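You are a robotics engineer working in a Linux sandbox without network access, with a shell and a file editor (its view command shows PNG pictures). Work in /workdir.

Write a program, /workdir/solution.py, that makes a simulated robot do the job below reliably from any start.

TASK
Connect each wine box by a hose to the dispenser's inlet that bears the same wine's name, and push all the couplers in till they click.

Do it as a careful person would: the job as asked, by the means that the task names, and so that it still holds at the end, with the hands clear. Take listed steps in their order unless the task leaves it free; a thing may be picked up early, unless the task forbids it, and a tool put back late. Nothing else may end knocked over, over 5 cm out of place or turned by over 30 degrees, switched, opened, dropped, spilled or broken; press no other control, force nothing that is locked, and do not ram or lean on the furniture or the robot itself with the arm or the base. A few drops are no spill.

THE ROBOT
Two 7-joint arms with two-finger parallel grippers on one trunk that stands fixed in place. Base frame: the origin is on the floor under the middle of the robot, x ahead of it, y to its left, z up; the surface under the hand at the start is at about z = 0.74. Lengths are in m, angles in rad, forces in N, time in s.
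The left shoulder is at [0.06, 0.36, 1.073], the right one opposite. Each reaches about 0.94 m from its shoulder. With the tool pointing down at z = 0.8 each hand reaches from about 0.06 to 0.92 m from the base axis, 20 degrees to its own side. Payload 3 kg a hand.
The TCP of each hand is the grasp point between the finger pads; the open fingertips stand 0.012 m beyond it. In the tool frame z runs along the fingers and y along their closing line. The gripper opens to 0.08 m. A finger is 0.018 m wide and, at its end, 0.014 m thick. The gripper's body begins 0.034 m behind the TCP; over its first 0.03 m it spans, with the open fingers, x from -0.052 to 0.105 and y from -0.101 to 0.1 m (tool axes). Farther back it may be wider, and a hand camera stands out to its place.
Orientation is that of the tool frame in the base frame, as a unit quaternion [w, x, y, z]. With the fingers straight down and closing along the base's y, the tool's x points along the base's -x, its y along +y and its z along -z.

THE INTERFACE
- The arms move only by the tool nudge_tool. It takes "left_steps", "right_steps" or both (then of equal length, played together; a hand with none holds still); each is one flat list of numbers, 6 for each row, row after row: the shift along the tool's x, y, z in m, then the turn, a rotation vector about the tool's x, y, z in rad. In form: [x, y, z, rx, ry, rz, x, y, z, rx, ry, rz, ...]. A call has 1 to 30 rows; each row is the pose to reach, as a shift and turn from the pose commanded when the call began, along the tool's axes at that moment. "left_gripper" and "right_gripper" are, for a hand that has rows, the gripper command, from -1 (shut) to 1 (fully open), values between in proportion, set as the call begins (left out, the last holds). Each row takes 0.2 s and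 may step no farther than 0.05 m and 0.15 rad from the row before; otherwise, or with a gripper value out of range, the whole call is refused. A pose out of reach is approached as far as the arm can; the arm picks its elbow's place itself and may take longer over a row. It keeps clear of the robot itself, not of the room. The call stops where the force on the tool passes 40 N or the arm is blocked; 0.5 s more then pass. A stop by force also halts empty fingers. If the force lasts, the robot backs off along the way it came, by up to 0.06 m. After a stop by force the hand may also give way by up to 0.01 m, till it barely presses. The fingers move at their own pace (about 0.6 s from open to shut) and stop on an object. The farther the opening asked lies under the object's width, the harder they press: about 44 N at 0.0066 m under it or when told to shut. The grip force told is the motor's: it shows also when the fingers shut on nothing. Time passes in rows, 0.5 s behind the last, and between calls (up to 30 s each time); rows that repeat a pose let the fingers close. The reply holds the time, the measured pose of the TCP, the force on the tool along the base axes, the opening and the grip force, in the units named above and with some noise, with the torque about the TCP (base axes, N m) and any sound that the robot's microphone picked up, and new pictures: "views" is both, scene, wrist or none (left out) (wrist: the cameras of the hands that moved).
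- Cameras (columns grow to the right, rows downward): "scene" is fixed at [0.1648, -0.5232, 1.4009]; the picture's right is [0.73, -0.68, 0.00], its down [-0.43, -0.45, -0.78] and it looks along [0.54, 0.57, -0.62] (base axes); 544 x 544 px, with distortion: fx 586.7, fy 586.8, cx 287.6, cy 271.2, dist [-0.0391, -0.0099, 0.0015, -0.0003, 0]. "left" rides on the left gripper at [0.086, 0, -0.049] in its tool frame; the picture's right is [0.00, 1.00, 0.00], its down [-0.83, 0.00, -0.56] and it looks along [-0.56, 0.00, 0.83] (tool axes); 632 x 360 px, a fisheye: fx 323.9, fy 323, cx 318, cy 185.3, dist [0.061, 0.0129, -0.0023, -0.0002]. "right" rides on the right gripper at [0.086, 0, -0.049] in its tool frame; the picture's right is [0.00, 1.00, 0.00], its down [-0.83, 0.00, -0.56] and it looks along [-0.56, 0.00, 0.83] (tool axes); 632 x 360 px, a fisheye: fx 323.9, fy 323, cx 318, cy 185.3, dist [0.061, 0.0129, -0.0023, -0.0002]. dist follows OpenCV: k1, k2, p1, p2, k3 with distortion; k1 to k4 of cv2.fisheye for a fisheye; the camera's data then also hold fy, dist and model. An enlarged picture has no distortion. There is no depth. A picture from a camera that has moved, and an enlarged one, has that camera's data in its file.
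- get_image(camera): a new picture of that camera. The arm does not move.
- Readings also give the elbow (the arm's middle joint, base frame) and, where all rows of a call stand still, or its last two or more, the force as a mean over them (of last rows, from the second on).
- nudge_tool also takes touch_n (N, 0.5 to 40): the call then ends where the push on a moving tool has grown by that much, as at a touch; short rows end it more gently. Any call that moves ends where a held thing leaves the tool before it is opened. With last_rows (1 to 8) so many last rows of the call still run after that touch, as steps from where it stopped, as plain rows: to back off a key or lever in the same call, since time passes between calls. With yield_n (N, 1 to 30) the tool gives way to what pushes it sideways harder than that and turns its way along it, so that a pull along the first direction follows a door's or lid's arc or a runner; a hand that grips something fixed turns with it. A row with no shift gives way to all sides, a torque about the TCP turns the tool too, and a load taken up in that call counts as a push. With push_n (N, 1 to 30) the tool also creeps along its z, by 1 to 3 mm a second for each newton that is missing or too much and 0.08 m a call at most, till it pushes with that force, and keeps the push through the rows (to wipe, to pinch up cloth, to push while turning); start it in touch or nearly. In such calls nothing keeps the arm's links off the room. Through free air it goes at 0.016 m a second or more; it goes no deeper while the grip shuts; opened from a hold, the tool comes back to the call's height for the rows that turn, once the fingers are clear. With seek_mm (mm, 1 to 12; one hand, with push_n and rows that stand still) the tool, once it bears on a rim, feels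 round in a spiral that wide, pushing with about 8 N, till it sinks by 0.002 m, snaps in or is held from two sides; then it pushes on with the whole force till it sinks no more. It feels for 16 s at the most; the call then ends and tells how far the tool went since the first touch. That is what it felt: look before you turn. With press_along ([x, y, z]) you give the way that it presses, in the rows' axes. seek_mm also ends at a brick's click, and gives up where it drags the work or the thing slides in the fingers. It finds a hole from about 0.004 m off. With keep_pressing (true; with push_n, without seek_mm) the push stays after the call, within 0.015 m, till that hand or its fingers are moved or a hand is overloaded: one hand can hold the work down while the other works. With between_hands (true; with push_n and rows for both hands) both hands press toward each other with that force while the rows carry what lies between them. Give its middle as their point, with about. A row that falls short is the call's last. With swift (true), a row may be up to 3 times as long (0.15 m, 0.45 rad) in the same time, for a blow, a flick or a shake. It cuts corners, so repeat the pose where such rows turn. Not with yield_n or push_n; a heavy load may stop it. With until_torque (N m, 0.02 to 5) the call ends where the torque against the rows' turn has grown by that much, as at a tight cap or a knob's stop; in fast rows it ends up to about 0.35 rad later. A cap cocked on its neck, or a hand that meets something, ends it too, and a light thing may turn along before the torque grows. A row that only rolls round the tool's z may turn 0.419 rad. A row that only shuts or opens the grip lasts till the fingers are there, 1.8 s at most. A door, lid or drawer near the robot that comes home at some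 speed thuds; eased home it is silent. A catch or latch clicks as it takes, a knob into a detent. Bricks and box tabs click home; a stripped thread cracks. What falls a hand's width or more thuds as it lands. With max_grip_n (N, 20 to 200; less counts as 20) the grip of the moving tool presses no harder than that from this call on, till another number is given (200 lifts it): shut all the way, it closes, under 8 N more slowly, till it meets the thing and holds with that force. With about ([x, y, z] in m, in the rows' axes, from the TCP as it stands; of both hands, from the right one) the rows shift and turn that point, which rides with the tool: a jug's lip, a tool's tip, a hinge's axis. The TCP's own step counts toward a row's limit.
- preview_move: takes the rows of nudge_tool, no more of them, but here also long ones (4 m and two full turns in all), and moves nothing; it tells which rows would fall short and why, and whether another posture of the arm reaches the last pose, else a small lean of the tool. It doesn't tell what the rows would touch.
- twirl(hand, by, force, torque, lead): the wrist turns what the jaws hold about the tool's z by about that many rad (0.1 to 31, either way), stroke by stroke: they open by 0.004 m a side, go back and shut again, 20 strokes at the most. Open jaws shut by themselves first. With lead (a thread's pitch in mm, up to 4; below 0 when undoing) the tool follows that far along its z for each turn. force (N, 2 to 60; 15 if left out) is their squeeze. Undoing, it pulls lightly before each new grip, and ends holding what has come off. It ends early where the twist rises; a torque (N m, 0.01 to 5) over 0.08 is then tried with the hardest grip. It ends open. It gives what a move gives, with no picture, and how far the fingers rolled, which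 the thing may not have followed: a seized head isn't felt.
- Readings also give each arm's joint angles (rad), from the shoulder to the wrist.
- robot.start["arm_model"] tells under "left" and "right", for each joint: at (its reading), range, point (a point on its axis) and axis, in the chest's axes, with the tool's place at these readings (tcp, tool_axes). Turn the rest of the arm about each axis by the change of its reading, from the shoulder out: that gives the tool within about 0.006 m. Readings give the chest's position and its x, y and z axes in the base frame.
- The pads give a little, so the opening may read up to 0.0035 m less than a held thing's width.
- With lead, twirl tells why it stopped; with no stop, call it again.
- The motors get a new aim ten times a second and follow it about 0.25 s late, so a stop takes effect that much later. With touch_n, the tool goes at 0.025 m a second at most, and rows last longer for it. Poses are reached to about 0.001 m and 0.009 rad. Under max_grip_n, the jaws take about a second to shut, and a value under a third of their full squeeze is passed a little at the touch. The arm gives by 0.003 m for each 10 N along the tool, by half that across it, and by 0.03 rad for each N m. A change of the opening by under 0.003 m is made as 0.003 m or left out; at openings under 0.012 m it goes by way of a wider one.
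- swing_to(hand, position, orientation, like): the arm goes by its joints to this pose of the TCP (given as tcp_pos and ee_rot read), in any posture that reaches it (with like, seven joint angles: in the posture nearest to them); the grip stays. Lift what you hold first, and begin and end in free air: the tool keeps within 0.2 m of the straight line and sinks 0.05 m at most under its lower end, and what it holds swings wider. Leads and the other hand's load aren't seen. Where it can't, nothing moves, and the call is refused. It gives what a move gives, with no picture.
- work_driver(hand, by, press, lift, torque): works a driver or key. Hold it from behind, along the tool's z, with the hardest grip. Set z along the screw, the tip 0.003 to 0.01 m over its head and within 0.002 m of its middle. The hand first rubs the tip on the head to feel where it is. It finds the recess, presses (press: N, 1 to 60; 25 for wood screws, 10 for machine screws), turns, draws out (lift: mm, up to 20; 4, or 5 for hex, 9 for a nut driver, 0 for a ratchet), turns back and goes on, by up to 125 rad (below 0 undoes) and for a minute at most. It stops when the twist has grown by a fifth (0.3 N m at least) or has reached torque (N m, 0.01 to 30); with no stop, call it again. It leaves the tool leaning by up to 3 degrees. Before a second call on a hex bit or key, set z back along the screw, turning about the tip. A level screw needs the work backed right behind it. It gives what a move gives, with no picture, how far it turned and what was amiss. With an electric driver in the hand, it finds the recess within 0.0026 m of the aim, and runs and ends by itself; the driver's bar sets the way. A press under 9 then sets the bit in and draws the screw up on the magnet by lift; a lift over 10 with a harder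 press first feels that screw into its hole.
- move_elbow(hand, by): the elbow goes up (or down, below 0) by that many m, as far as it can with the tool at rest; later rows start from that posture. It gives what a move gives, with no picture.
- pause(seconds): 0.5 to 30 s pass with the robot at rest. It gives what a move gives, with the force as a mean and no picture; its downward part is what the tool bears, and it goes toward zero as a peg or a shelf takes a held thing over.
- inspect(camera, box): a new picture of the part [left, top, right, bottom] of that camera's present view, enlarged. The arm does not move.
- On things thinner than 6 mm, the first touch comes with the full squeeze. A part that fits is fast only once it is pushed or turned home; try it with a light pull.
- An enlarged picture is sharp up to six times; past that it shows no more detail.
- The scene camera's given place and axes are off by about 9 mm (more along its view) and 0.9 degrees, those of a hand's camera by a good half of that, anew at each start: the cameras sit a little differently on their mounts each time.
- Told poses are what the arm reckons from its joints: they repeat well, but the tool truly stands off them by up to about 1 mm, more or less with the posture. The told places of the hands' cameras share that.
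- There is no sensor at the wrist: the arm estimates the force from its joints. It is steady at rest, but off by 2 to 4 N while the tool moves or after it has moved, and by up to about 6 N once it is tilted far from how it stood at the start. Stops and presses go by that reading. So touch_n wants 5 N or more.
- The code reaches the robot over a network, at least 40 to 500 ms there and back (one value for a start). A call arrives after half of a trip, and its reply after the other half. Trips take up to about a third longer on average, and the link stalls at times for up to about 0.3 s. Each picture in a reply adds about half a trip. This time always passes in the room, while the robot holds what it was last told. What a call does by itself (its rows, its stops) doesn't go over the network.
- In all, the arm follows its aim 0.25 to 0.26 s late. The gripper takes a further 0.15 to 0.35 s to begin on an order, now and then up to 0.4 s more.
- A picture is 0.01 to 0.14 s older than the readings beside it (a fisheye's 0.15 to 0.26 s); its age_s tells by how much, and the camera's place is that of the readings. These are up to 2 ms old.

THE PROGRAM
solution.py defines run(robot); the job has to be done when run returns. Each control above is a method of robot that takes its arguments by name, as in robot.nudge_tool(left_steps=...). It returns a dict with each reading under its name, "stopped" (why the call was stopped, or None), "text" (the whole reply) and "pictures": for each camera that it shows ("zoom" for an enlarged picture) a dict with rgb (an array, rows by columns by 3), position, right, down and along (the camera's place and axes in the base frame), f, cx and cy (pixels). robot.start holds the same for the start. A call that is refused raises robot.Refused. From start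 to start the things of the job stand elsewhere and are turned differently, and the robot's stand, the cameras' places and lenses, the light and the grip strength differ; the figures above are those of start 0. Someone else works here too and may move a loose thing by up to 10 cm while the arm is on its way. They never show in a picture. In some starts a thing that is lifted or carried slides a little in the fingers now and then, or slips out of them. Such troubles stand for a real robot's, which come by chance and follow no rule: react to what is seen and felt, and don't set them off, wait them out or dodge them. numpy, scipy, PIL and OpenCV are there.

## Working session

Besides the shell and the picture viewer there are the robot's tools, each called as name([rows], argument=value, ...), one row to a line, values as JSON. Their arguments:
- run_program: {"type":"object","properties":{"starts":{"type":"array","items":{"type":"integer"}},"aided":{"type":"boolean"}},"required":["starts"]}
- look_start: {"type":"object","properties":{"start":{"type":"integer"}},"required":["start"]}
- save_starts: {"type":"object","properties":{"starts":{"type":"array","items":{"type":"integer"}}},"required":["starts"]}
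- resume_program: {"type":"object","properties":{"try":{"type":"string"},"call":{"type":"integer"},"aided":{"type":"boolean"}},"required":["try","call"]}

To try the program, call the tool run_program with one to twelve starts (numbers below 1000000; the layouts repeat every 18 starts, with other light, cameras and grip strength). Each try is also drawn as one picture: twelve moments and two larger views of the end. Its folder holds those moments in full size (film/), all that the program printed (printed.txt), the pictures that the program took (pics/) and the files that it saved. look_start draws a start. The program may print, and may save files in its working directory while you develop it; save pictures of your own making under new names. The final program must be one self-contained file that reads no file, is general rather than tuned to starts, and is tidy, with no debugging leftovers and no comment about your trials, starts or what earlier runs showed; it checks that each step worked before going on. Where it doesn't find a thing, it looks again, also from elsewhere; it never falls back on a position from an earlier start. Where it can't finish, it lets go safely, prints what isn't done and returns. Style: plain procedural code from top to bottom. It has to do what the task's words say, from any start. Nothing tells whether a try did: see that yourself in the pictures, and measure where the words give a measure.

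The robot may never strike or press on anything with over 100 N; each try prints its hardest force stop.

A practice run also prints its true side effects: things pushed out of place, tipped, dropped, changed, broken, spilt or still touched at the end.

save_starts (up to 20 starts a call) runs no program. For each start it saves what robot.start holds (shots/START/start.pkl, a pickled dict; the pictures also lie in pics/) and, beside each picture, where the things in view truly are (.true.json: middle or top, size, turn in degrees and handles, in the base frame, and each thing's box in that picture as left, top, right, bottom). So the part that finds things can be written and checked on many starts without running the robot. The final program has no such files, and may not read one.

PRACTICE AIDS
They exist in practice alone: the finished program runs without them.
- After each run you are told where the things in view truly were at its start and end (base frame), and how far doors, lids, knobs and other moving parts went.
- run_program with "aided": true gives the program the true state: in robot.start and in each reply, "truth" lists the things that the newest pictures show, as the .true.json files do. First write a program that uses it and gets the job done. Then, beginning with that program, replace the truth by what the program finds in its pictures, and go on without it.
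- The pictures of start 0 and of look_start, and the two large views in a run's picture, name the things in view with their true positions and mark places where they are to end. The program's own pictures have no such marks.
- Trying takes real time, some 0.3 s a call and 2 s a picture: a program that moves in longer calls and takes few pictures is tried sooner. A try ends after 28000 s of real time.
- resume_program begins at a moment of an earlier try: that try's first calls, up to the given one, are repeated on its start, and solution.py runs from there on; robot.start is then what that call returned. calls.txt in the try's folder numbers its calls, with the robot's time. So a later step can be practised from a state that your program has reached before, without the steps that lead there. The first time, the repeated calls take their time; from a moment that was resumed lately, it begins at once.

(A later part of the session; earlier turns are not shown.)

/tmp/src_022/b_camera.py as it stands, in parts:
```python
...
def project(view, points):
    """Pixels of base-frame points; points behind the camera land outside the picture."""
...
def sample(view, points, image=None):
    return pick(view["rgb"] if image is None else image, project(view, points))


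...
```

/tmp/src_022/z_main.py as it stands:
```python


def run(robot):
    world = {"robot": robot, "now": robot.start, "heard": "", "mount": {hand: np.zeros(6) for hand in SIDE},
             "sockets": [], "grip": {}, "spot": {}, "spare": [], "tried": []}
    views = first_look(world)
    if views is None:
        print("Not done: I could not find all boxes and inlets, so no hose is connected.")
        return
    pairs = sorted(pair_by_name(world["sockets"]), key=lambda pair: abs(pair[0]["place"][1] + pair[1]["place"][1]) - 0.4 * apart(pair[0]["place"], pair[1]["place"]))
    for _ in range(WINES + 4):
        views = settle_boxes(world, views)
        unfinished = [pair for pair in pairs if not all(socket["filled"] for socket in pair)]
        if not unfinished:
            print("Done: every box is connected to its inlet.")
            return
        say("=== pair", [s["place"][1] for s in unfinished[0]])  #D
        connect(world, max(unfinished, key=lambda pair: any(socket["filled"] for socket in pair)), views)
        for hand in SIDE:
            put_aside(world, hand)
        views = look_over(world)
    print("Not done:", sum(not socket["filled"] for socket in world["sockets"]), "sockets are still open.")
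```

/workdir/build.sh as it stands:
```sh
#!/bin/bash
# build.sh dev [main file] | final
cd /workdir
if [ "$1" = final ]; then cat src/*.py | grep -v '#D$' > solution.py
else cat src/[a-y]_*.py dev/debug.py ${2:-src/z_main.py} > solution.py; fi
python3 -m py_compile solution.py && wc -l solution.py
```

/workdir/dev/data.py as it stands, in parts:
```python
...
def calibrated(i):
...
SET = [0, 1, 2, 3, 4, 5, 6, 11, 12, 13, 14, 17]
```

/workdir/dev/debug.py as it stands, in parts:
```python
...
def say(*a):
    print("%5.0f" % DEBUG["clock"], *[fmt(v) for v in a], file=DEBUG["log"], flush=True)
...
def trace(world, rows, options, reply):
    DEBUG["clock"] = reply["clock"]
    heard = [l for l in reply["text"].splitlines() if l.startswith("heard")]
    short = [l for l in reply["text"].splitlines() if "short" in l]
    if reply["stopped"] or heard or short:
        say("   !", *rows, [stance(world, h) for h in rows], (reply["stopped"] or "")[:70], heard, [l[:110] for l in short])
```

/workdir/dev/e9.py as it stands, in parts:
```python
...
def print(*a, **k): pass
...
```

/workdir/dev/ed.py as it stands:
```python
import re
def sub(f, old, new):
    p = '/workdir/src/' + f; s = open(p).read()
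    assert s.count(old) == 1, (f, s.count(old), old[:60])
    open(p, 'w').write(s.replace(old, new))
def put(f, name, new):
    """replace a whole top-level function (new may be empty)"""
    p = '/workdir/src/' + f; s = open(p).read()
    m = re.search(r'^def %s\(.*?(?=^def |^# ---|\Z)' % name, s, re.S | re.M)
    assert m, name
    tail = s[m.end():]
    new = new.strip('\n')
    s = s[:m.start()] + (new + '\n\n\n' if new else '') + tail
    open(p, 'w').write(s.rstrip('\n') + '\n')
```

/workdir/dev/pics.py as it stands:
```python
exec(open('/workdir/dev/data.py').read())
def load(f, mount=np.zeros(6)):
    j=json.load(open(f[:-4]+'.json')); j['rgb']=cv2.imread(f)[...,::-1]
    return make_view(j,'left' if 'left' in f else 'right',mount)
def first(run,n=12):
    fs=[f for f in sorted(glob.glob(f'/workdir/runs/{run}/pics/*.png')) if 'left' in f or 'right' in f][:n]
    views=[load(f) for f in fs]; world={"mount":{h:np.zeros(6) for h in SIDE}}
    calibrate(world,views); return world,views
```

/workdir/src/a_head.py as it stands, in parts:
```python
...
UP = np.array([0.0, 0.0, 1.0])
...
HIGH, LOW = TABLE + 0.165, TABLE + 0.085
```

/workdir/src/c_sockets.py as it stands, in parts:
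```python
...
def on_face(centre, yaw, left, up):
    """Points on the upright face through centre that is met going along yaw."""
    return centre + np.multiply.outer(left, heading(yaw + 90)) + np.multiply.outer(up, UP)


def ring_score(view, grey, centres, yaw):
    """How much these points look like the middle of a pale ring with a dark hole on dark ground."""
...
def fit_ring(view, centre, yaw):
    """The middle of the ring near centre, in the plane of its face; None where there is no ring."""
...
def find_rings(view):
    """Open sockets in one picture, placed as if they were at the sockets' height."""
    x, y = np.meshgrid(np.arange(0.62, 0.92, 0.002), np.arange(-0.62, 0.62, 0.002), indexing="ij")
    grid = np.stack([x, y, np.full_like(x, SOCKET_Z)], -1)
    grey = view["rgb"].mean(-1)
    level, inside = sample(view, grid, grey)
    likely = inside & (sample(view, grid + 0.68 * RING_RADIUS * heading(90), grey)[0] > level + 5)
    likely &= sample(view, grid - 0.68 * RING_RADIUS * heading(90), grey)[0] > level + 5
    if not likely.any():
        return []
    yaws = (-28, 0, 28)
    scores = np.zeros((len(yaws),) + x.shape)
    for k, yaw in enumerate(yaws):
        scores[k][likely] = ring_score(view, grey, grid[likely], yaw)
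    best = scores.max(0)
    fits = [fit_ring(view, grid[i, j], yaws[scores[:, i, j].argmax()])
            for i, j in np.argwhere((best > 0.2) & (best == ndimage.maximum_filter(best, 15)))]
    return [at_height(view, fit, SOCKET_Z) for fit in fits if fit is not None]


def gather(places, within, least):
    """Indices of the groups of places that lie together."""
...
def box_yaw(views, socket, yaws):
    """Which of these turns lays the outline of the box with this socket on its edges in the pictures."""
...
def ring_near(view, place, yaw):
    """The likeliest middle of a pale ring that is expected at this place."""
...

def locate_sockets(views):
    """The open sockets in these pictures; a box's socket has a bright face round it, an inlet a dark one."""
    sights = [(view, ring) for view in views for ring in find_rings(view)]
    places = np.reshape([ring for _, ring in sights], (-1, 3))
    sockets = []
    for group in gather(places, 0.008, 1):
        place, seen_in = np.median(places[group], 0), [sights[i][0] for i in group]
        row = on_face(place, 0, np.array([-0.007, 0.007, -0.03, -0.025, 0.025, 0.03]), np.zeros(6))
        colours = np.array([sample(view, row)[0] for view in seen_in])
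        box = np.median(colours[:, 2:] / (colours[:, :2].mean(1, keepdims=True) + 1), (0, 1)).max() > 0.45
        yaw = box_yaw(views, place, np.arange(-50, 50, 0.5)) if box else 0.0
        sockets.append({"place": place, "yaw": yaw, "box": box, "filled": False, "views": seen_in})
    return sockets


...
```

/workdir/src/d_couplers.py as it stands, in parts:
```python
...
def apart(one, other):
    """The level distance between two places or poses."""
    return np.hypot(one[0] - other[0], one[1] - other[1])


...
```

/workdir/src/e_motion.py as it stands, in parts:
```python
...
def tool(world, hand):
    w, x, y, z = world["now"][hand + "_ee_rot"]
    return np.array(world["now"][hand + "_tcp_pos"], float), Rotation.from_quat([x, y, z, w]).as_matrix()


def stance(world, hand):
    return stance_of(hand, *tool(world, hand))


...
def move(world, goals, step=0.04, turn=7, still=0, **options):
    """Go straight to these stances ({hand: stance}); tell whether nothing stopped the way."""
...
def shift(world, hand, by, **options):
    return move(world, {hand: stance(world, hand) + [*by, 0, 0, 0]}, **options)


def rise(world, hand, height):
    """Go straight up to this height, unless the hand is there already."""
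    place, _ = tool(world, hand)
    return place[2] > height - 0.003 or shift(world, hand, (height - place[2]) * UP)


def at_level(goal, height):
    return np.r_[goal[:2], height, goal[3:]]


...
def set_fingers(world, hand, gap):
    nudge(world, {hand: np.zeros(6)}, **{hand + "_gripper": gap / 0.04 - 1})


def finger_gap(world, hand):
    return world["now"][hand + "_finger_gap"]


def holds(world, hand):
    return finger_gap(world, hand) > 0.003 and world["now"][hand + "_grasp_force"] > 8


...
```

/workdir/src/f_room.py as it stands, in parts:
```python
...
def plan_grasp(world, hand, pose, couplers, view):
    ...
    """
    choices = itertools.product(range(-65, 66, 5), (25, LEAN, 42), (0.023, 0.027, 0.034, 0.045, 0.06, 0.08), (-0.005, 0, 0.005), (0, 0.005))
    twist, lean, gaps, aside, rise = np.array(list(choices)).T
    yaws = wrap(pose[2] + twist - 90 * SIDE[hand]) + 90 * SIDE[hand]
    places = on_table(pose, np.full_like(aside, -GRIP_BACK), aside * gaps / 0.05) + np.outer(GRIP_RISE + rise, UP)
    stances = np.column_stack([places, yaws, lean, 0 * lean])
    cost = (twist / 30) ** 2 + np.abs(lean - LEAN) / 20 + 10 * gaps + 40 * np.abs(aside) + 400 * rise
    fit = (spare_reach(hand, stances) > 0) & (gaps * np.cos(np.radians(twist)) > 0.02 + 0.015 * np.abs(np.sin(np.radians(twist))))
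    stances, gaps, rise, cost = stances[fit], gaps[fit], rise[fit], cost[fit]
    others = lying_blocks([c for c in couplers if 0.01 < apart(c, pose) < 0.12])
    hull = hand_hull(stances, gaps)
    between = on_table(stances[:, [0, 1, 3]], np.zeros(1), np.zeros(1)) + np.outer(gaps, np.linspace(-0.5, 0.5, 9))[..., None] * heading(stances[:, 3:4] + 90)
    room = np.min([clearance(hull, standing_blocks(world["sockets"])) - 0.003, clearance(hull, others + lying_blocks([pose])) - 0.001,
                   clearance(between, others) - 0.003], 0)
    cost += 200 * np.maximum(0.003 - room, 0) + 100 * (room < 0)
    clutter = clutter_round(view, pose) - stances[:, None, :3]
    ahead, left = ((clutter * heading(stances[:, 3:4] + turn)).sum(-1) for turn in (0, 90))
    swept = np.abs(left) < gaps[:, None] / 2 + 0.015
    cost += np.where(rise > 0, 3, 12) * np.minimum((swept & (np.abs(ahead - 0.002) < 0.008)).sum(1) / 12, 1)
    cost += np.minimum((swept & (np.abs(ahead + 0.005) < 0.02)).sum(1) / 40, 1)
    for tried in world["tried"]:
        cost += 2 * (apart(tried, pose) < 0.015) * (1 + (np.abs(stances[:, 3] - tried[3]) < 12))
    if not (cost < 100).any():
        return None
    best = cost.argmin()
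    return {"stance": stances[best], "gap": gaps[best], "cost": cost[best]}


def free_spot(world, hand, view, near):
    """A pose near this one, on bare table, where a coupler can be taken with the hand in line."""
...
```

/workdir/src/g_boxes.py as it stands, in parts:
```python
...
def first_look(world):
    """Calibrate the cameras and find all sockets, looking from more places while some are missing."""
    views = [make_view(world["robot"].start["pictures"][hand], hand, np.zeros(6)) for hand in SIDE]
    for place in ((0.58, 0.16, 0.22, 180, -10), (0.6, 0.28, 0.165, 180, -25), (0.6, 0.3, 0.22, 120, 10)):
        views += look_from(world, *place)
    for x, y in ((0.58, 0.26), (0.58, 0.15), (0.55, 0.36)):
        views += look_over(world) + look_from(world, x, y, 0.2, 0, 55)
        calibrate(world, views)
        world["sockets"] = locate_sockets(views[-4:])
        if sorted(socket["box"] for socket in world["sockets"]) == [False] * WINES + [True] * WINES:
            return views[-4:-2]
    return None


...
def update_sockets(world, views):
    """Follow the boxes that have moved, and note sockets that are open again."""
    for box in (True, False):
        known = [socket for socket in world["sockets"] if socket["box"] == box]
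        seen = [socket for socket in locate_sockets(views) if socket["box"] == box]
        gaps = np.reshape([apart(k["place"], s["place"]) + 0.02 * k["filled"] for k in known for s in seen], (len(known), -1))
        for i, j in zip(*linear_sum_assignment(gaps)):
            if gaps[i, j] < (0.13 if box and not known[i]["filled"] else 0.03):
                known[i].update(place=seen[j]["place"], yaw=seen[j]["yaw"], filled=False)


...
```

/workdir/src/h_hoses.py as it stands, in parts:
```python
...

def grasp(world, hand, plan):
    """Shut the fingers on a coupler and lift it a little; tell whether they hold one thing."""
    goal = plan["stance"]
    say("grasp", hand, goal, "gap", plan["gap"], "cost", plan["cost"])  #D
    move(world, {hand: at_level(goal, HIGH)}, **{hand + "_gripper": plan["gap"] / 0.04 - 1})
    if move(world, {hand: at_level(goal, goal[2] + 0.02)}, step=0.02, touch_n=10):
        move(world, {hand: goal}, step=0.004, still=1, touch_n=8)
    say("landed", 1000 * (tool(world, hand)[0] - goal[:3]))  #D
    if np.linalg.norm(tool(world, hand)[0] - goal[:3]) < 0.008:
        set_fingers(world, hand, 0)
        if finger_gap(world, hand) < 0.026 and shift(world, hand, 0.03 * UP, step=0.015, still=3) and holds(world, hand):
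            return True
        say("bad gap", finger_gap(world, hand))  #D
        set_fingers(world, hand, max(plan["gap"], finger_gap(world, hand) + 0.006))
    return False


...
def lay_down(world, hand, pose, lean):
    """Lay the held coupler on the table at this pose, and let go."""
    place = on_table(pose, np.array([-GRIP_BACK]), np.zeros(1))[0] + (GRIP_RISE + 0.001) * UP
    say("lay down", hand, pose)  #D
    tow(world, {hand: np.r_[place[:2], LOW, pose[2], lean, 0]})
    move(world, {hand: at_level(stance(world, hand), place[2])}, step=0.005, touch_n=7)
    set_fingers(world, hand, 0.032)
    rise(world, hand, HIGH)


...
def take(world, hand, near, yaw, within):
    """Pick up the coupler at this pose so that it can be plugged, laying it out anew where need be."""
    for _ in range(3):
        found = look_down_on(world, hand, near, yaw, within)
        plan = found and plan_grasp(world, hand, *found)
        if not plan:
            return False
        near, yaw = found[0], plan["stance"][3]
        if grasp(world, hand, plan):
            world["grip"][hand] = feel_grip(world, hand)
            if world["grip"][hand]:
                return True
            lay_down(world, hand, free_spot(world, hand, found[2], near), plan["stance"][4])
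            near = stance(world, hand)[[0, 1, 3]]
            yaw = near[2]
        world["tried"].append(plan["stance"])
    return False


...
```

```bash
cd /workdir && grep -h "out of reach" runs/02[3-5]_start*/log.txt | cut -c1-260; cat > /tmp/e.py <<'E'
exec(open('/workdir/dev/ed.py').read())
put('c_sockets.py','locate_sockets','''
def locate_sockets(views, least):
    """The open sockets that so many of these pictures show; a box's has a bright face round it, an inlet a dark one."""
    sights = [(view, ring) for view in views for ring in find_rings(view)]
    places = np.reshape([ring for _, ring in sights], (-1, 3))
    sockets = []
    for group in sorted(gather(places, 0.006, least), key=lambda group: places[group[0], 0]):
        place, seen_in = np.median(places[group], 0), [sights[i][0] for i in group]
        if any(apart(place, socket["place"]) < 0.058 for socket in sockets):
            continue  # a round letter of the name above a socket
        row = on_face(place, 0, np.array([-0.007, 0.007, -0.03, -0.025, 0.025, 0.03]), np.zeros(6))
        colours = np.array([sample(view, row)[0] for view in seen_in])
        box = np.median(colours[:, 2:] / (colours[:, :2].mean(1, keepdims=True) + 1), (0, 1)).max() > 0.45
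        yaw = box_yaw(views, place, np.arange(-50, 50, 0.5)) if box else 0.0
        sockets.append({"place": place, "yaw": yaw, "box": box, "filled": False, "views": seen_in})
    return sockets
''')
sub('g_boxes.py','locate_sockets(views[-4:])','locate_sockets(views[8:], 2)')
sub('g_boxes.py','''    for box in (True, False):
        known = [socket for socket in world["sockets"] if socket["box"] == box]
        seen = [socket for socket in locate_sockets(views) if socket["box"] == box]
''','''    open_now = locate_sockets(views, 1)
    for box in (True, False):
        known = [socket for socket in world["sockets"] if socket["box"] == box]
        seen = [socket for socket in open_now if socket["box"] == box]
''')
put('h_hoses.py','grasp','''
def grasp(world, hand, plan):
    """Shut the fingers on a coupler and lift it a little; tell whether they hold something."""
    goal = plan["stance"]
    say("grasp", hand, goal, "gap", plan["gap"], "cost", plan["cost"], "twist", plan["twist"])  #D
    move(world, {hand: at_level(goal, HIGH)}, **{hand + "_gripper": plan["gap"] / 0.04 - 1})
    if move(world, {hand: at_level(goal, goal[2] + 0.02)}, step=0.02, touch_n=10):
        move(world, {hand: goal}, step=0.004, still=1, touch_n=8)
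    say("landed", 1000 * (tool(world, hand)[0] - goal[:3]))  #D
    if np.linalg.norm(tool(world, hand)[0] - goal[:3]) > 0.008:
        return False
    set_fingers(world, hand, 0)
    shift(world, hand, 0.03 * UP, step=0.015, still=3)
    return holds(world, hand)
''')
sub('h_hoses.py','''            lay_down(world, hand, free_spot(world, hand, found[2], near), plan["stance"][4])
            near = stance(world, hand)[[0, 1, 3]]
            yaw = near[2]
''','''            near = free_spot(world, hand, found[2], near)
            crosswise = plan["twist"] * (finger_gap(world, hand) > 0.026)
            lay_down(world, hand, near + [0, 0, crosswise], plan["stance"][4])
            near[:2], yaw = tool(world, hand)[0][:2], near[2]
''')
sub('h_hoses.py','''    set_fingers(world, hand, 0.032)
    rise''','''    set_fingers(world, hand, max(finger_gap(world, hand) + 0.014, 0.03))
    rise''')
sub('f_room.py','stances, gaps, rise, cost = stances[fit], gaps[fit], rise[fit], cost[fit]','stances, twist, gaps, rise, cost = (values[fit] for values in (stances, twist, gaps, rise, cost))')
sub('f_room.py','{"stance": stances[best], "gap"','{"stance": stances[best], "twist": twist[best], "gap"')
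E
python3 /tmp/e.py; sed -i 's/short = \[l for l/short = [l[38:] for l/' dev/debug.py; ./build.sh dev; python3 - <<'E'
exec(open('/workdir/dev/pics.py').read())
for r in ('025_start0','025_start2','025_start3','025_start4','024_start1'):
    w,v=first(r,12); print(r,[(round(float(s['place'][1]),3),int(s['box']),len(s['views'])) for s in sorted(locate_sockets(v[8:],2),key=lambda s:-s['place'][1])], len(locate_sockets(v[8:10],1)))
for i in SET:
    w,v=calibrated(i); print(i,len(locate_sockets(v[-4:],2)),len(locate_sockets(v[-4:-2],1)),end='; ')
E
```

```text
  749    ! right [[0.626 -0.529 0.826 42.6 35.0 -0.184]]  [] [right hand out of reach, approached as far as the arm can: row 16 (row 16: joint 2, 7 at its end (1 is at the ]
  315    ! left [[0.652 0.033 0.907 132.6 34.9 -0.193]]  [] [left hand out of reach, approached as far as the arm can: row 21 (row 21: the arm is stretched; short by 0.007]
1117 solution.py
025_start0 [(0.414, 1, 2), (0.28, 1, 2), (0.155, 0, 3), (0.085, 0, 4), (0.015, 0, 4), (-0.055, 0, 4), (-0.179, 1, 2), (-0.311, 1, 2)] 8
025_start2 [(0.18, 1, 2), (0.055, 0, 4), (-0.015, 0, 4), (-0.085, 0, 4), (-0.156, 0, 3), (-0.276, 1, 2), (-0.408, 1, 2)] 7
025_start3 [(0.389, 1, 2), (0.265, 1, 2), (0.154, 0, 3), (0.084, 0, 4), (0.014, 0, 4), (-0.056, 0, 4), (-0.175, 1, 2)] 7
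025_start4 [(0.411, 1, 2), (0.284, 1, 2), (0.154, 0, 3), (0.084, 0, 4), (0.014, 0, 4), (-0.056, 0, 4), (-0.188, 1, 2), (-0.311, 1, 2)] 8
024_start1 [(0.367, 1, 2), (0.234, 1, 2), (0.105, 0, 4), (0.035, 0, 4), (-0.035, 0, 4), (-0.105, 0, 4), (-0.216, 1, 2), (-0.361, 1, 2)] 8
0 8 8; 1 8 8; 2 7 8; 3 8 8; 4 8 8; 5 8 8; 6 8 8; 11 8 8; 12 8 8; 13 8 8; 14 8 8; 17 8 8; 
```

```bash
cd /workdir && python3 - <<'E'
exec(open('/workdir/dev/pics.py').read())
def probe(v,p,yaw):
    g=v['rgb'].mean(-1); r=ring_near(v,np.array(p),yaw)
    print(r, [round(float(ring_score(v,g,r[None],y)[0]),2) for y in (-28,0,28,yaw)], fit_ring(v,r,0), fit_ring(v,r,yaw), [q.round(3) for q in find_rings(v) if apart(q,p)<0.08], project(v,r))
    u,w=project(v,r).astype(int); return cv2.resize(np.pad(v['rgb'],((30,30),(30,30),(0,0)))[w:w+60,u:u+60],(240,240),interpolation=cv2.INTER_CUBIC)
ims=[]
w,v=first('025_start2',12); ims+=[probe(v[k],[0.758,0.295,0.79],15) for k in (8,10)]
w,v=first('025_start3',12); ims+=[probe(v[k],[0.733,-0.312,0.79],-8) for k in (9,11)]
cv2.imwrite('v/m.png',np.clip(np.hstack(ims),0,255).astype(np.uint8)[...,::-1])
E
```

```text
[0.7574 0.2957 0.79  ] [-0.65, 0.23, 0.27, 0.62] [0.7574 0.2957 0.79  ] [0.7574 0.2955 0.79  ] [] [246.0345  87.0264]
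[0.7574 0.2957 0.79  ] [-0.34, 0.51, 0.56, 0.71] [0.7574 0.2957 0.7899] [0.7574 0.2956 0.7899] [array([0.757, 0.295, 0.79 ])] [281.2859 113.0844]
[ 0.7331 -0.3116  0.79  ] [0.0, 0.28, -0.37, 0.45] [ 0.7331 -0.3118  0.7903] [ 0.7331 -0.3116  0.7904] [] [413.6237 111.4835]
[ 0.7331 -0.3116  0.79  ] [0.37, 0.59, -0.21, 0.66] [ 0.7331 -0.312   0.7903] [ 0.733  -0.3118  0.7903] [array([ 0.733, -0.312,  0.79 ])] [377.3746 139.2164]
```

View /workdir/v/m.png

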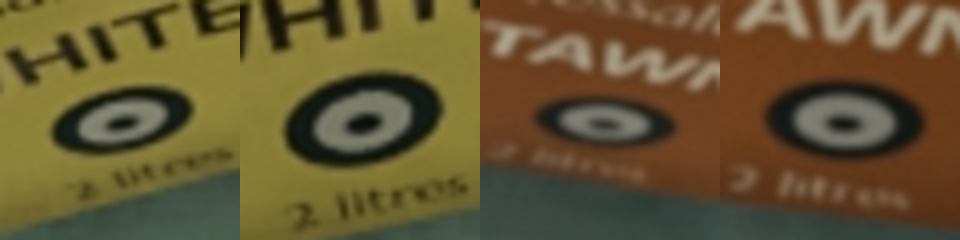

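```bash
cd /workdir && cat > /tmp/e.py <<'E'
exec(open('/workdir/dev/ed.py').read())
sub('c_sockets.py','np.arange(0.62, 0.92, 0.002), np.arange(-0.62, 0.62, 0.002)','np.arange(0.62, 0.9, 0.0014), np.arange(-0.62, 0.62, 0.0014)')
sub('c_sockets.py','yaws = (-28, 0, 28)','yaws = range(-40, 41, 10)')
sub('c_sockets.py','(best > 0.2) & (best == ndimage.maximum_filter(best, 15))','(best > 0.25) & (best == ndimage.maximum_filter(best, 21))')
E
python3 /tmp/e.py; python3 - <<'E'
exec(open('/workdir/dev/pics.py').read())
import time
for r in ('025_start0','025_start2','025_start3','025_start4','024_start1','023_start14'):
    t=time.process_time(); w,v=first(r,12); print(r,round(time.process_time()-t,1),[len(s['views']) for s in sorted(locate_sockets(v[8:],2),key=lambda s:-s['place'][1])], len(locate_sockets(v[8:10],1)), [len(find_rings(k)) for k in v], 1000*w['mount']['left'])
for i in SET:
    w,v=calibrated(i); print(i,len(locate_sockets(v[-4:],2)),len(locate_sockets(v[-4:-2],1)),end='; ')
E
./build.sh dev
```

```text
025_start0 6.0 [2, 2, 3, 4, 4, 4, 2, 2] 8 [8, 7, 7, 6, 6, 5, 3, 2, 6, 6, 6, 5] [-0.539  -1.1637 -1.6643  4.3712  1.8014  2.5591]
025_start2 6.8 [2, 2, 4, 4, 4, 3, 2, 2] 8 [7, 8, 7, 7, 5, 6, 2, 2, 6, 6, 5, 6] [  0.0706  -3.0156   6.4995   4.8961  -8.231  -12.738 ]
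025_start3 6.1 [2, 2, 3, 4, 4, 4, 2, 2] 8 [7, 6, 7, 7, 6, 5, 3, 2, 6, 6, 6, 5] [ 2.2474  1.9695  3.8479 -2.8885 -1.481  -5.1931]
025_start4 6.1 [2, 2, 2, 4, 4, 4, 2, 2] 8 [7, 6, 7, 6, 6, 5, 2, 2, 6, 5, 6, 5] [-3.1415 -5.8584  1.949   2.8845  0.0562 -7.2781]
024_start1 6.5 [2, 2, 4, 4, 4, 4, 2, 2] 8 [7, 7, 7, 7, 7, 6, 1, 2, 6, 6, 6, 6] [ 2.4956 -1.1808  0.9752  2.61   -4.1534 -1.0736]
023_start14 6.1 [2, 2, 3, 4, 4, 4, 3, 2] 8 [8, 8, 7, 6, 6, 5, 3, 2, 7, 6, 6, 5] [-1.7125  0.2536 -1.9462 -0.9667 11.1436 -2.631 ]
0 8 8; 1 8 8; 2 8 8; 3 8 8; 4 8 8; 5 8 8; 6 8 8; 11 8 8; 12 8 8; 13 8 8; 14 8 8; 17 8 8; 1117 solution.py
```

run_program(starts=[108,113,114,115,116,117])

```text
start 108: the program ran to its end; ended at 610 s after 282 calls; force stops 0; side effects: none; picture: runs/026_start108/film.png
truly, at the start (base frame, m): wine hose middle [0.581, -0.016, 0.744]; hose coupler middle [0.563, 0.28, 0.749], turned 4.0 degrees; hose coupler middle [0.6, -0.311, 0.749], turned 4.0 degrees; wine hose middle [0.636, 0.107, 0.744]; hose coupler middle [0.632, 0.404, 0.749], turned 1.0 degrees; hose coupler middle [0.64, -0.189, 0.749], turned 1.0 degrees; wine hose middle [0.719, 0.002, 0.744]; hose coupler middle [0.742, 0.297, 0.749], turned -4.0 degrees; hose coupler middle [0.678, -0.291, 0.749], turned -10.0 degrees; wine hose middle [0.725, 0.086, 0.747]; hose coupler middle [0.722, 0.373, 0.749], turned 177.0 degrees; rose wine box middle [0.838, -0.179, 0.807], turned -90.0 degrees; tawny wine box middle [0.86, -0.32, 0.807], turned -96.0 degrees; red wine box middle [0.875, 0.28, 0.807], turned -90.0 degrees
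truly, at the end (base frame, m): wine hose middle [0.625, 0.224, 0.764]; hose coupler middle [0.778, 0.28, 0.79], turned -90.0 degrees; hose coupler middle [0.776, 0.155, 0.79], turned -99.0 degrees; wine hose middle [0.66, 0.214, 0.762]; hose coupler middle [0.775, 0.413, 0.79], turned -89.0 degrees; hose coupler middle [0.776, 0.015, 0.79], turned 91.0 degrees; wine hose middle [0.634, -0.051, 0.766]; hose coupler middle [0.776, 0.085, 0.79], turned -87.0 degrees; hose coupler middle [0.777, -0.181, 0.79], turned 94.0 degrees; wine hose middle [0.63, -0.176, 0.77]; hose coupler middle [0.776, -0.055, 0.79], turned 91.0 degrees; hose coupler middle [0.773, -0.311, 0.79], turned 83.0 degrees; rose wine box middle [0.876, -0.181, 0.807], turned -90.0 degrees; red wine box middle [0.876, 0.28, 0.807], turned -90.0 degrees; tawny wine box middle [0.871, -0.321, 0.807], turned -96.0 degrees; white wine box middle [0.873, 0.419, 0.807], turned -87.0 degrees
Done: every box is connected to its inlet.

start 113: the program ran to its end; ended at 1705 s after 765 calls; force stops 1, the hardest at 40 N; side effects: none; picture: runs/026_start113/film.png
truly, at the start (base frame, m): wine hose middle [0.577, -0.09, 0.744]; hose coupler middle [0.585, 0.207, 0.749], turned -1.0 degrees; hose coupler middle [0.569, -0.386, 0.749], turned -1.0 degrees; wine hose middle [0.613, 0.0, 0.744]; hose coupler middle [0.598, 0.296, 0.749], turned 3.0 degrees; hose coupler middle [0.628, -0.296, 0.749], turned 3.0 degrees; wine hose middle [0.713, -0.107, 0.744]; hose coupler middle [0.664, 0.182, 0.749], turned 14.0 degrees; hose coupler middle [0.679, -0.394, 0.749], turned -23.0 degrees; wine hose middle [0.691, -0.087, 0.745]; hose coupler middle [0.728, 0.208, 0.749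], turned -6.0 degrees; hose coupler middle [0.639, -0.379, 0.749], turned -12.0 degrees; white wine box middle [0.855, 0.319, 0.807], turned -78.0 degrees; red wine box middle [0.85, 0.17, 0.807], turned -92.0 degrees
truly, at the end (base frame, m): wine hose middle [0.632, -0.138, 0.764]; hose coupler middle [0.776, -0.015, 0.79], turned -87.0 degrees; hose coupler middle [0.775, -0.272, 0.79], turned 104.0 degrees; wine hose middle [0.627, 0.187, 0.769]; hose coupler middle [0.75, 0.217, 0.79], turned -107.0 degrees; hose coupler middle [0.776, 0.055, 0.789], turned 95.0 degrees; wine hose middle [0.662, 0.116, 0.762]; hose coupler middle [0.774, 0.322, 0.79], turned -86.0 degrees; hose coupler middle [0.776, -0.084, 0.79], turned 92.0 degrees; wine hose middle [0.633, -0.285, 0.764]; hose coupler middle [0.776, -0.155, 0.79], turned -90.0 degrees; hose coupler middle [0.777, -0.41, 0.79], turned 90.0 degrees; red wine box middle [0.843, 0.183, 0.807], turned -110.0 degrees; rose wine box middle [0.874, -0.267, 0.807], turned -87.0 degrees; white wine box middle [0.873, 0.329, 0.807], turned -86.0 degrees; tawny wine box middle [0.876, -0.41, 0.807], turned -90.0 degrees
Not done: 0 sockets are still open.

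start 114: the program ran to its end; ended at 676 s after 281 calls; force stops 0; side effects: none; picture: runs/026_start114/film.png
truly, at the start (base frame, m): wine hose middle [0.594, 0.006, 0.744]; hose coupler middle [0.596, 0.302, 0.749], turned 0.0 degrees; hose coupler middle [0.591, -0.291, 0.749], turned 0.0 degrees; wine hose middle [0.648, 0.108, 0.744]; hose coupler middle [0.664, 0.404, 0.749], turned -3.0 degrees; hose coupler middle [0.634, -0.188, 0.749], turned -3.0 degrees; wine hose middle [0.662, 0.033, 0.744]; hose coupler middle [0.673, 0.329, 0.749], turned -2.0 degrees; hose coupler middle [0.652, -0.264, 0.749], turned -2.0 degrees; wine hose middle [0.721, 0.11, 0.744]; hose coupler middle [0.708, 0.406, 0.749], turned 2.0 degrees; hose coupler middle [0.734, -0.186, 0.749], turned 2.0 degrees; red wine box middle [0.863, 0.28, 0.807], turned -90.0 degrees; rose wine box middle [0.85, -0.175, 0.807], turned -87.0 degrees; white wine box middle [0.843, 0.409, 0.807], turned -84.0 degrees; tawny wine box middle [0.826, -0.315, 0.807], turned -92.0 degrees
truly, at the end (base frame, m): wine hose middle [0.625, 0.223, 0.764]; hose coupler middle [0.777, 0.281, 0.79], turned -89.0 degrees; hose coupler middle [0.776, 0.155, 0.79], turned -110.0 degrees; wine hose middle [0.656, 0.207, 0.762]; hose coupler middle [0.774, 0.403, 0.79], turned -85.0 degrees; hose coupler middle [0.776, 0.015, 0.79], turned 91.0 degrees; wine hose middle [0.634, -0.186, 0.763]; hose coupler middle [0.776, -0.055, 0.79], turned -89.0 degrees; hose coupler middle [0.777, -0.315, 0.79], turned 89.0 degrees; wine hose middle [0.633, -0.05, 0.763]; hose coupler middle [0.776, 0.085, 0.79], turned -89.0 degrees; hose coupler middle [0.777, -0.172, 0.79],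 turned 94.0 degrees; rose wine box middle [0.876, -0.171, 0.807], turned -90.0 degrees; red wine box middle [0.876, 0.281, 0.807], turned -90.0 degrees; tawny wine box middle [0.875, -0.317, 0.807], turned -91.0 degrees; white wine box middle [0.872, 0.412, 0.807], turned -85.0 degrees
Done: every box is connected to its inlet.

start 115: the program ran to its end; ended at 540 s after 262 calls; force stops 0; side effects: none; picture: runs/026_start115/film.png
truly, at the start (base frame, m): wine hose middle [0.566, 0.055, 0.744]; hose coupler middle [0.575, 0.352, 0.749], turned -2.0 degrees; hose coupler middle [0.557, -0.241, 0.749], turned -2.0 degrees; wine hose middle [0.661, -0.022, 0.744]; hose coupler middle [0.612, 0.27, 0.749], turned 9.0 degrees; hose coupler middle [0.713, -0.314, 0.749], turned 5.0 degrees; wine hose middle [0.677, -0.066, 0.746]; hose coupler middle [0.689, 0.229, 0.749], turned 5.0 degrees; hose coupler middle [0.652, -0.361, 0.749], turned -2.0 degrees; wine hose middle [0.713, 0.159, 0.744]; hose coupler middle [0.708, 0.456, 0.749], turned 1.0 degrees; hose coupler middle [0.717, -0.137, 0.749], turned 1.0 degrees; red wine box middle [0.852, 0.283, 0.807], turned -91.0 degrees; white wine box middle [0.867, 0.418, 0.807], turned -89.0 degrees; rose wine box middle [0.875, -0.18, 0.807], turned -90.0 degrees; tawny wine box middle [0.847, -0.298, 0.807], turned -89.0 degrees
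truly, at the end (base frame, m): wine hose middle [0.625, 0.226, 0.764]; hose coupler middle [0.777, 0.282, 0.79], turned -91.0 degrees; hose coupler middle [0.776, 0.154, 0.79], turned 98.0 degrees; wine hose middle [0.636, -0.044, 0.761]; hose coupler middle [0.776, 0.085, 0.79], turned -87.0 degrees; hose coupler middle [0.777, -0.18, 0.79], turned 95.0 degrees; wine hose middle [0.632, -0.176, 0.764]; hose coupler middle [0.776, -0.055, 0.79], turned -89.0 degrees; hose coupler middle [0.777, -0.297, 0.79], turned -90.0 degrees; wine hose middle [0.663, 0.215, 0.764]; hose coupler middle [0.777, 0.419, 0.79], turned -92.0 degrees; hose coupler middle [0.776, 0.015, 0.79], turned 91.0 degrees; rose wine box middle [0.876, -0.18, 0.807], turned -90.0 degrees; red wine box middle [0.876, 0.282, 0.807], turned -90.0 degrees; tawny wine box middle [0.876, -0.296, 0.807], turned -90.0 degrees; white wine box middle [0.876, 0.419, 0.807], turned -90.0 degrees
Done: every box is connected to its inlet.

start 116: the program ran to its end; ended at 664 s after 342 calls; force stops 1, the hardest at 44 N; side effects: none; picture: runs/026_start116/film.png
truly, at the start (base frame, m): wine hose middle [0.613, -0.055, 0.744]; hose coupler middle [0.579, 0.239, 0.749], turned 7.0 degrees; hose coupler middle [0.65, -0.35, 0.749], turned 8.0 degrees; wine hose middle [0.645, 0.142, 0.744]; hose coupler middle [0.64, 0.438, 0.749], turned 0.0 degrees; hose coupler middle [0.674, -0.152, 0.749], turned 12.0 degrees; wine hose middle [0.72, -0.014, 0.745]; hose coupler middle [0.678, 0.276, 0.749], turned 18.0 degrees; hose coupler middle [0.726, -0.31, 0.749], turned 1.0 degrees; wine hose middle [0.74, 0.1, 0.745]; hose coupler middle [0.741, 0.396, 0.749], turned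 1.0 degrees; hose coupler middle [0.75, -0.196, 0.749], turned 4.0 degrees; rose wine box middle [0.875, -0.18, 0.807], turned -90.0 degrees; tawny wine box middle [0.847, -0.31, 0.807], turned -90.0 degrees; red wine box middle [0.853, 0.265, 0.807], turned -90.0 degrees; white wine box middle [0.875, 0.41, 0.807], turned -90.0 degrees
truly, at the end (base frame, m): wine hose middle [0.613, 0.198, 0.764]; hose coupler middle [0.754, 0.252, 0.789], turned -78.0 degrees; hose coupler middle [0.776, 0.155, 0.79], turned 104.0 degrees; wine hose middle [0.635, -0.044, 0.763]; hose coupler middle [0.776, 0.085, 0.79], turned -88.0 degrees; hose coupler middle [0.777, -0.18, 0.79], turned 91.0 degrees; wine hose middle [0.635, -0.186, 0.761]; hose coupler middle [0.776, -0.055, 0.79], turned -89.0 degrees; hose coupler middle [0.777, -0.31, 0.79], turned 92.0 degrees; wine hose middle [0.646, -0.02, 0.749]; hose coupler middle [0.709, 0.262, 0.749], turned 153.0 degrees; hose coupler middle [0.676, -0.31, 0.749], turned 11.0 degrees; red wine box middle [0.853, 0.258, 0.807], turned -86.0 degrees; rose wine box middle [0.876, -0.18, 0.807], turned -90.0 degrees; tawny wine box middle [0.876, -0.31, 0.807], turned -90.0 degrees; white wine box middle [0.875, 0.41, 0.807], turned -90.0 degrees
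Not done: 2 sockets are still open.

start 117: the program ran to its end; ended at 683 s after 329 calls; force stops 2, the hardest at 40 N; side effects: none; picture: runs/026_start117/film.png
truly, at the start (base frame, m): wine hose middle [0.558, -0.078, 0.744]; hose coupler middle [0.559, 0.219, 0.749], turned 0.0 degrees; hose coupler middle [0.558, -0.374, 0.749], turned 0.0 degrees; wine hose middle [0.619, -0.087, 0.744]; hose coupler middle [0.606, 0.209, 0.749], turned 3.0 degrees; hose coupler middle [0.632, -0.383, 0.749], turned 3.0 degrees; wine hose middle [0.664, -0.001, 0.744]; hose coupler middle [0.667, 0.296, 0.749], turned -1.0 degrees; hose coupler middle [0.661, -0.297, 0.749], turned -1.0 degrees; wine hose middle [0.73, 0.041, 0.744]; hose coupler middle [0.757, 0.336, 0.749], turned -5.0 degrees; hose coupler middle [0.703, -0.254, 0.749], turned -5.0 degrees; rose wine box middle [0.834, -0.231, 0.807], turned -95.0 degrees; tawny wine box middle [0.84, -0.381, 0.807], turned -101.0 degrees; red wine box middle [0.849, 0.225, 0.807], turned -84.0 degrees
truly, at the end (base frame, m): wine hose middle [0.594, 0.215, 0.76]; hose coupler middle [0.695, 0.312, 0.789], turned -103.0 degrees; hose coupler middle [0.776, 0.105, 0.79], turned 95.0 degrees; wine hose middle [0.584, -0.1, 0.818]; hose coupler middle [0.776, 0.035, 0.79], turned -87.0 degrees; hose coupler middle [0.631, -0.182, 0.789], turned 80.0 degrees; wine hose middle [0.632, -0.23, 0.762]; hose coupler middle [0.776, -0.105, 0.79], turned -88.0 degrees; hose coupler middle [0.771, -0.371, 0.79], turned 84.0 degrees; wine hose middle [0.636, 0.062, 0.744]; hose coupler middle [0.705, 0.349, 0.749], turned -21.0 degrees; hose coupler middle [0.61, -0.233, 0.749], turned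 -2.0 degrees; rose wine box middle [0.727, -0.21, 0.807], turned -106.0 degrees; red wine box middle [0.787, 0.273, 0.807], turned -113.0 degrees; white wine box middle [0.873, 0.373, 0.807], turned -94.0 degrees; tawny wine box middle [0.868, -0.387, 0.807], turned -100.0 degrees
Not done: 2 sockets are still open.
```

```bash
cd /workdir && ls && wc -l src/*.py && cat log.sh build.sh
```

```text
__pycache__
build.sh
dev
log.sh
pics
runs
shots
solution.py
src
start0
v
   40 src/a_head.py
   80 src/b_camera.py
  172 src/c_sockets.py
  101 src/d_couplers.py
  128 src/e_motion.py
  126 src/f_room.py
  136 src/g_boxes.py
  282 src/h_hoses.py
   29 src/z_main.py
 1094 total
#!/bin/bash
# log.sh run start [all]: the log without the routine lines
f=/workdir/runs/$1_start$2/log.txt
sed -E 's/stopped in row.*hand\): the force on the tool changed.*/touch/; s/np.float64//g; s/\{.push_n.: 28, .yield_n.: 3\} //; s/ 35.0 0.000\]/]/' $f | { if [ -n "$3" ]; then cat; else grep -vE "\[\[0.7[4-7][0-9] [-0-9.]+ 0.(79|80)[0-9] .*touch$|heard: snap\] \[\]|look down|swing|elbow|^ *[0-9]+ (plug|socket|landed|slid|ease)|moved \[\] length|way \[-?0\.[0-9]+ -?0\.[0-9]+\] match 0.[56].*gap 16|push short -1[34].*snap$"; fi; } | cut -c1-${W:-135}
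#!/bin/bash
# build.sh dev [main file] | final
cd /workdir
if [ "$1" = final ]; then cat src/*.py | grep -v '#D$' > solution.py
else cat src/[a-y]_*.py dev/debug.py ${2:-src/z_main.py} > solution.py; fi
python3 -m py_compile solution.py && wc -l solution.py
```

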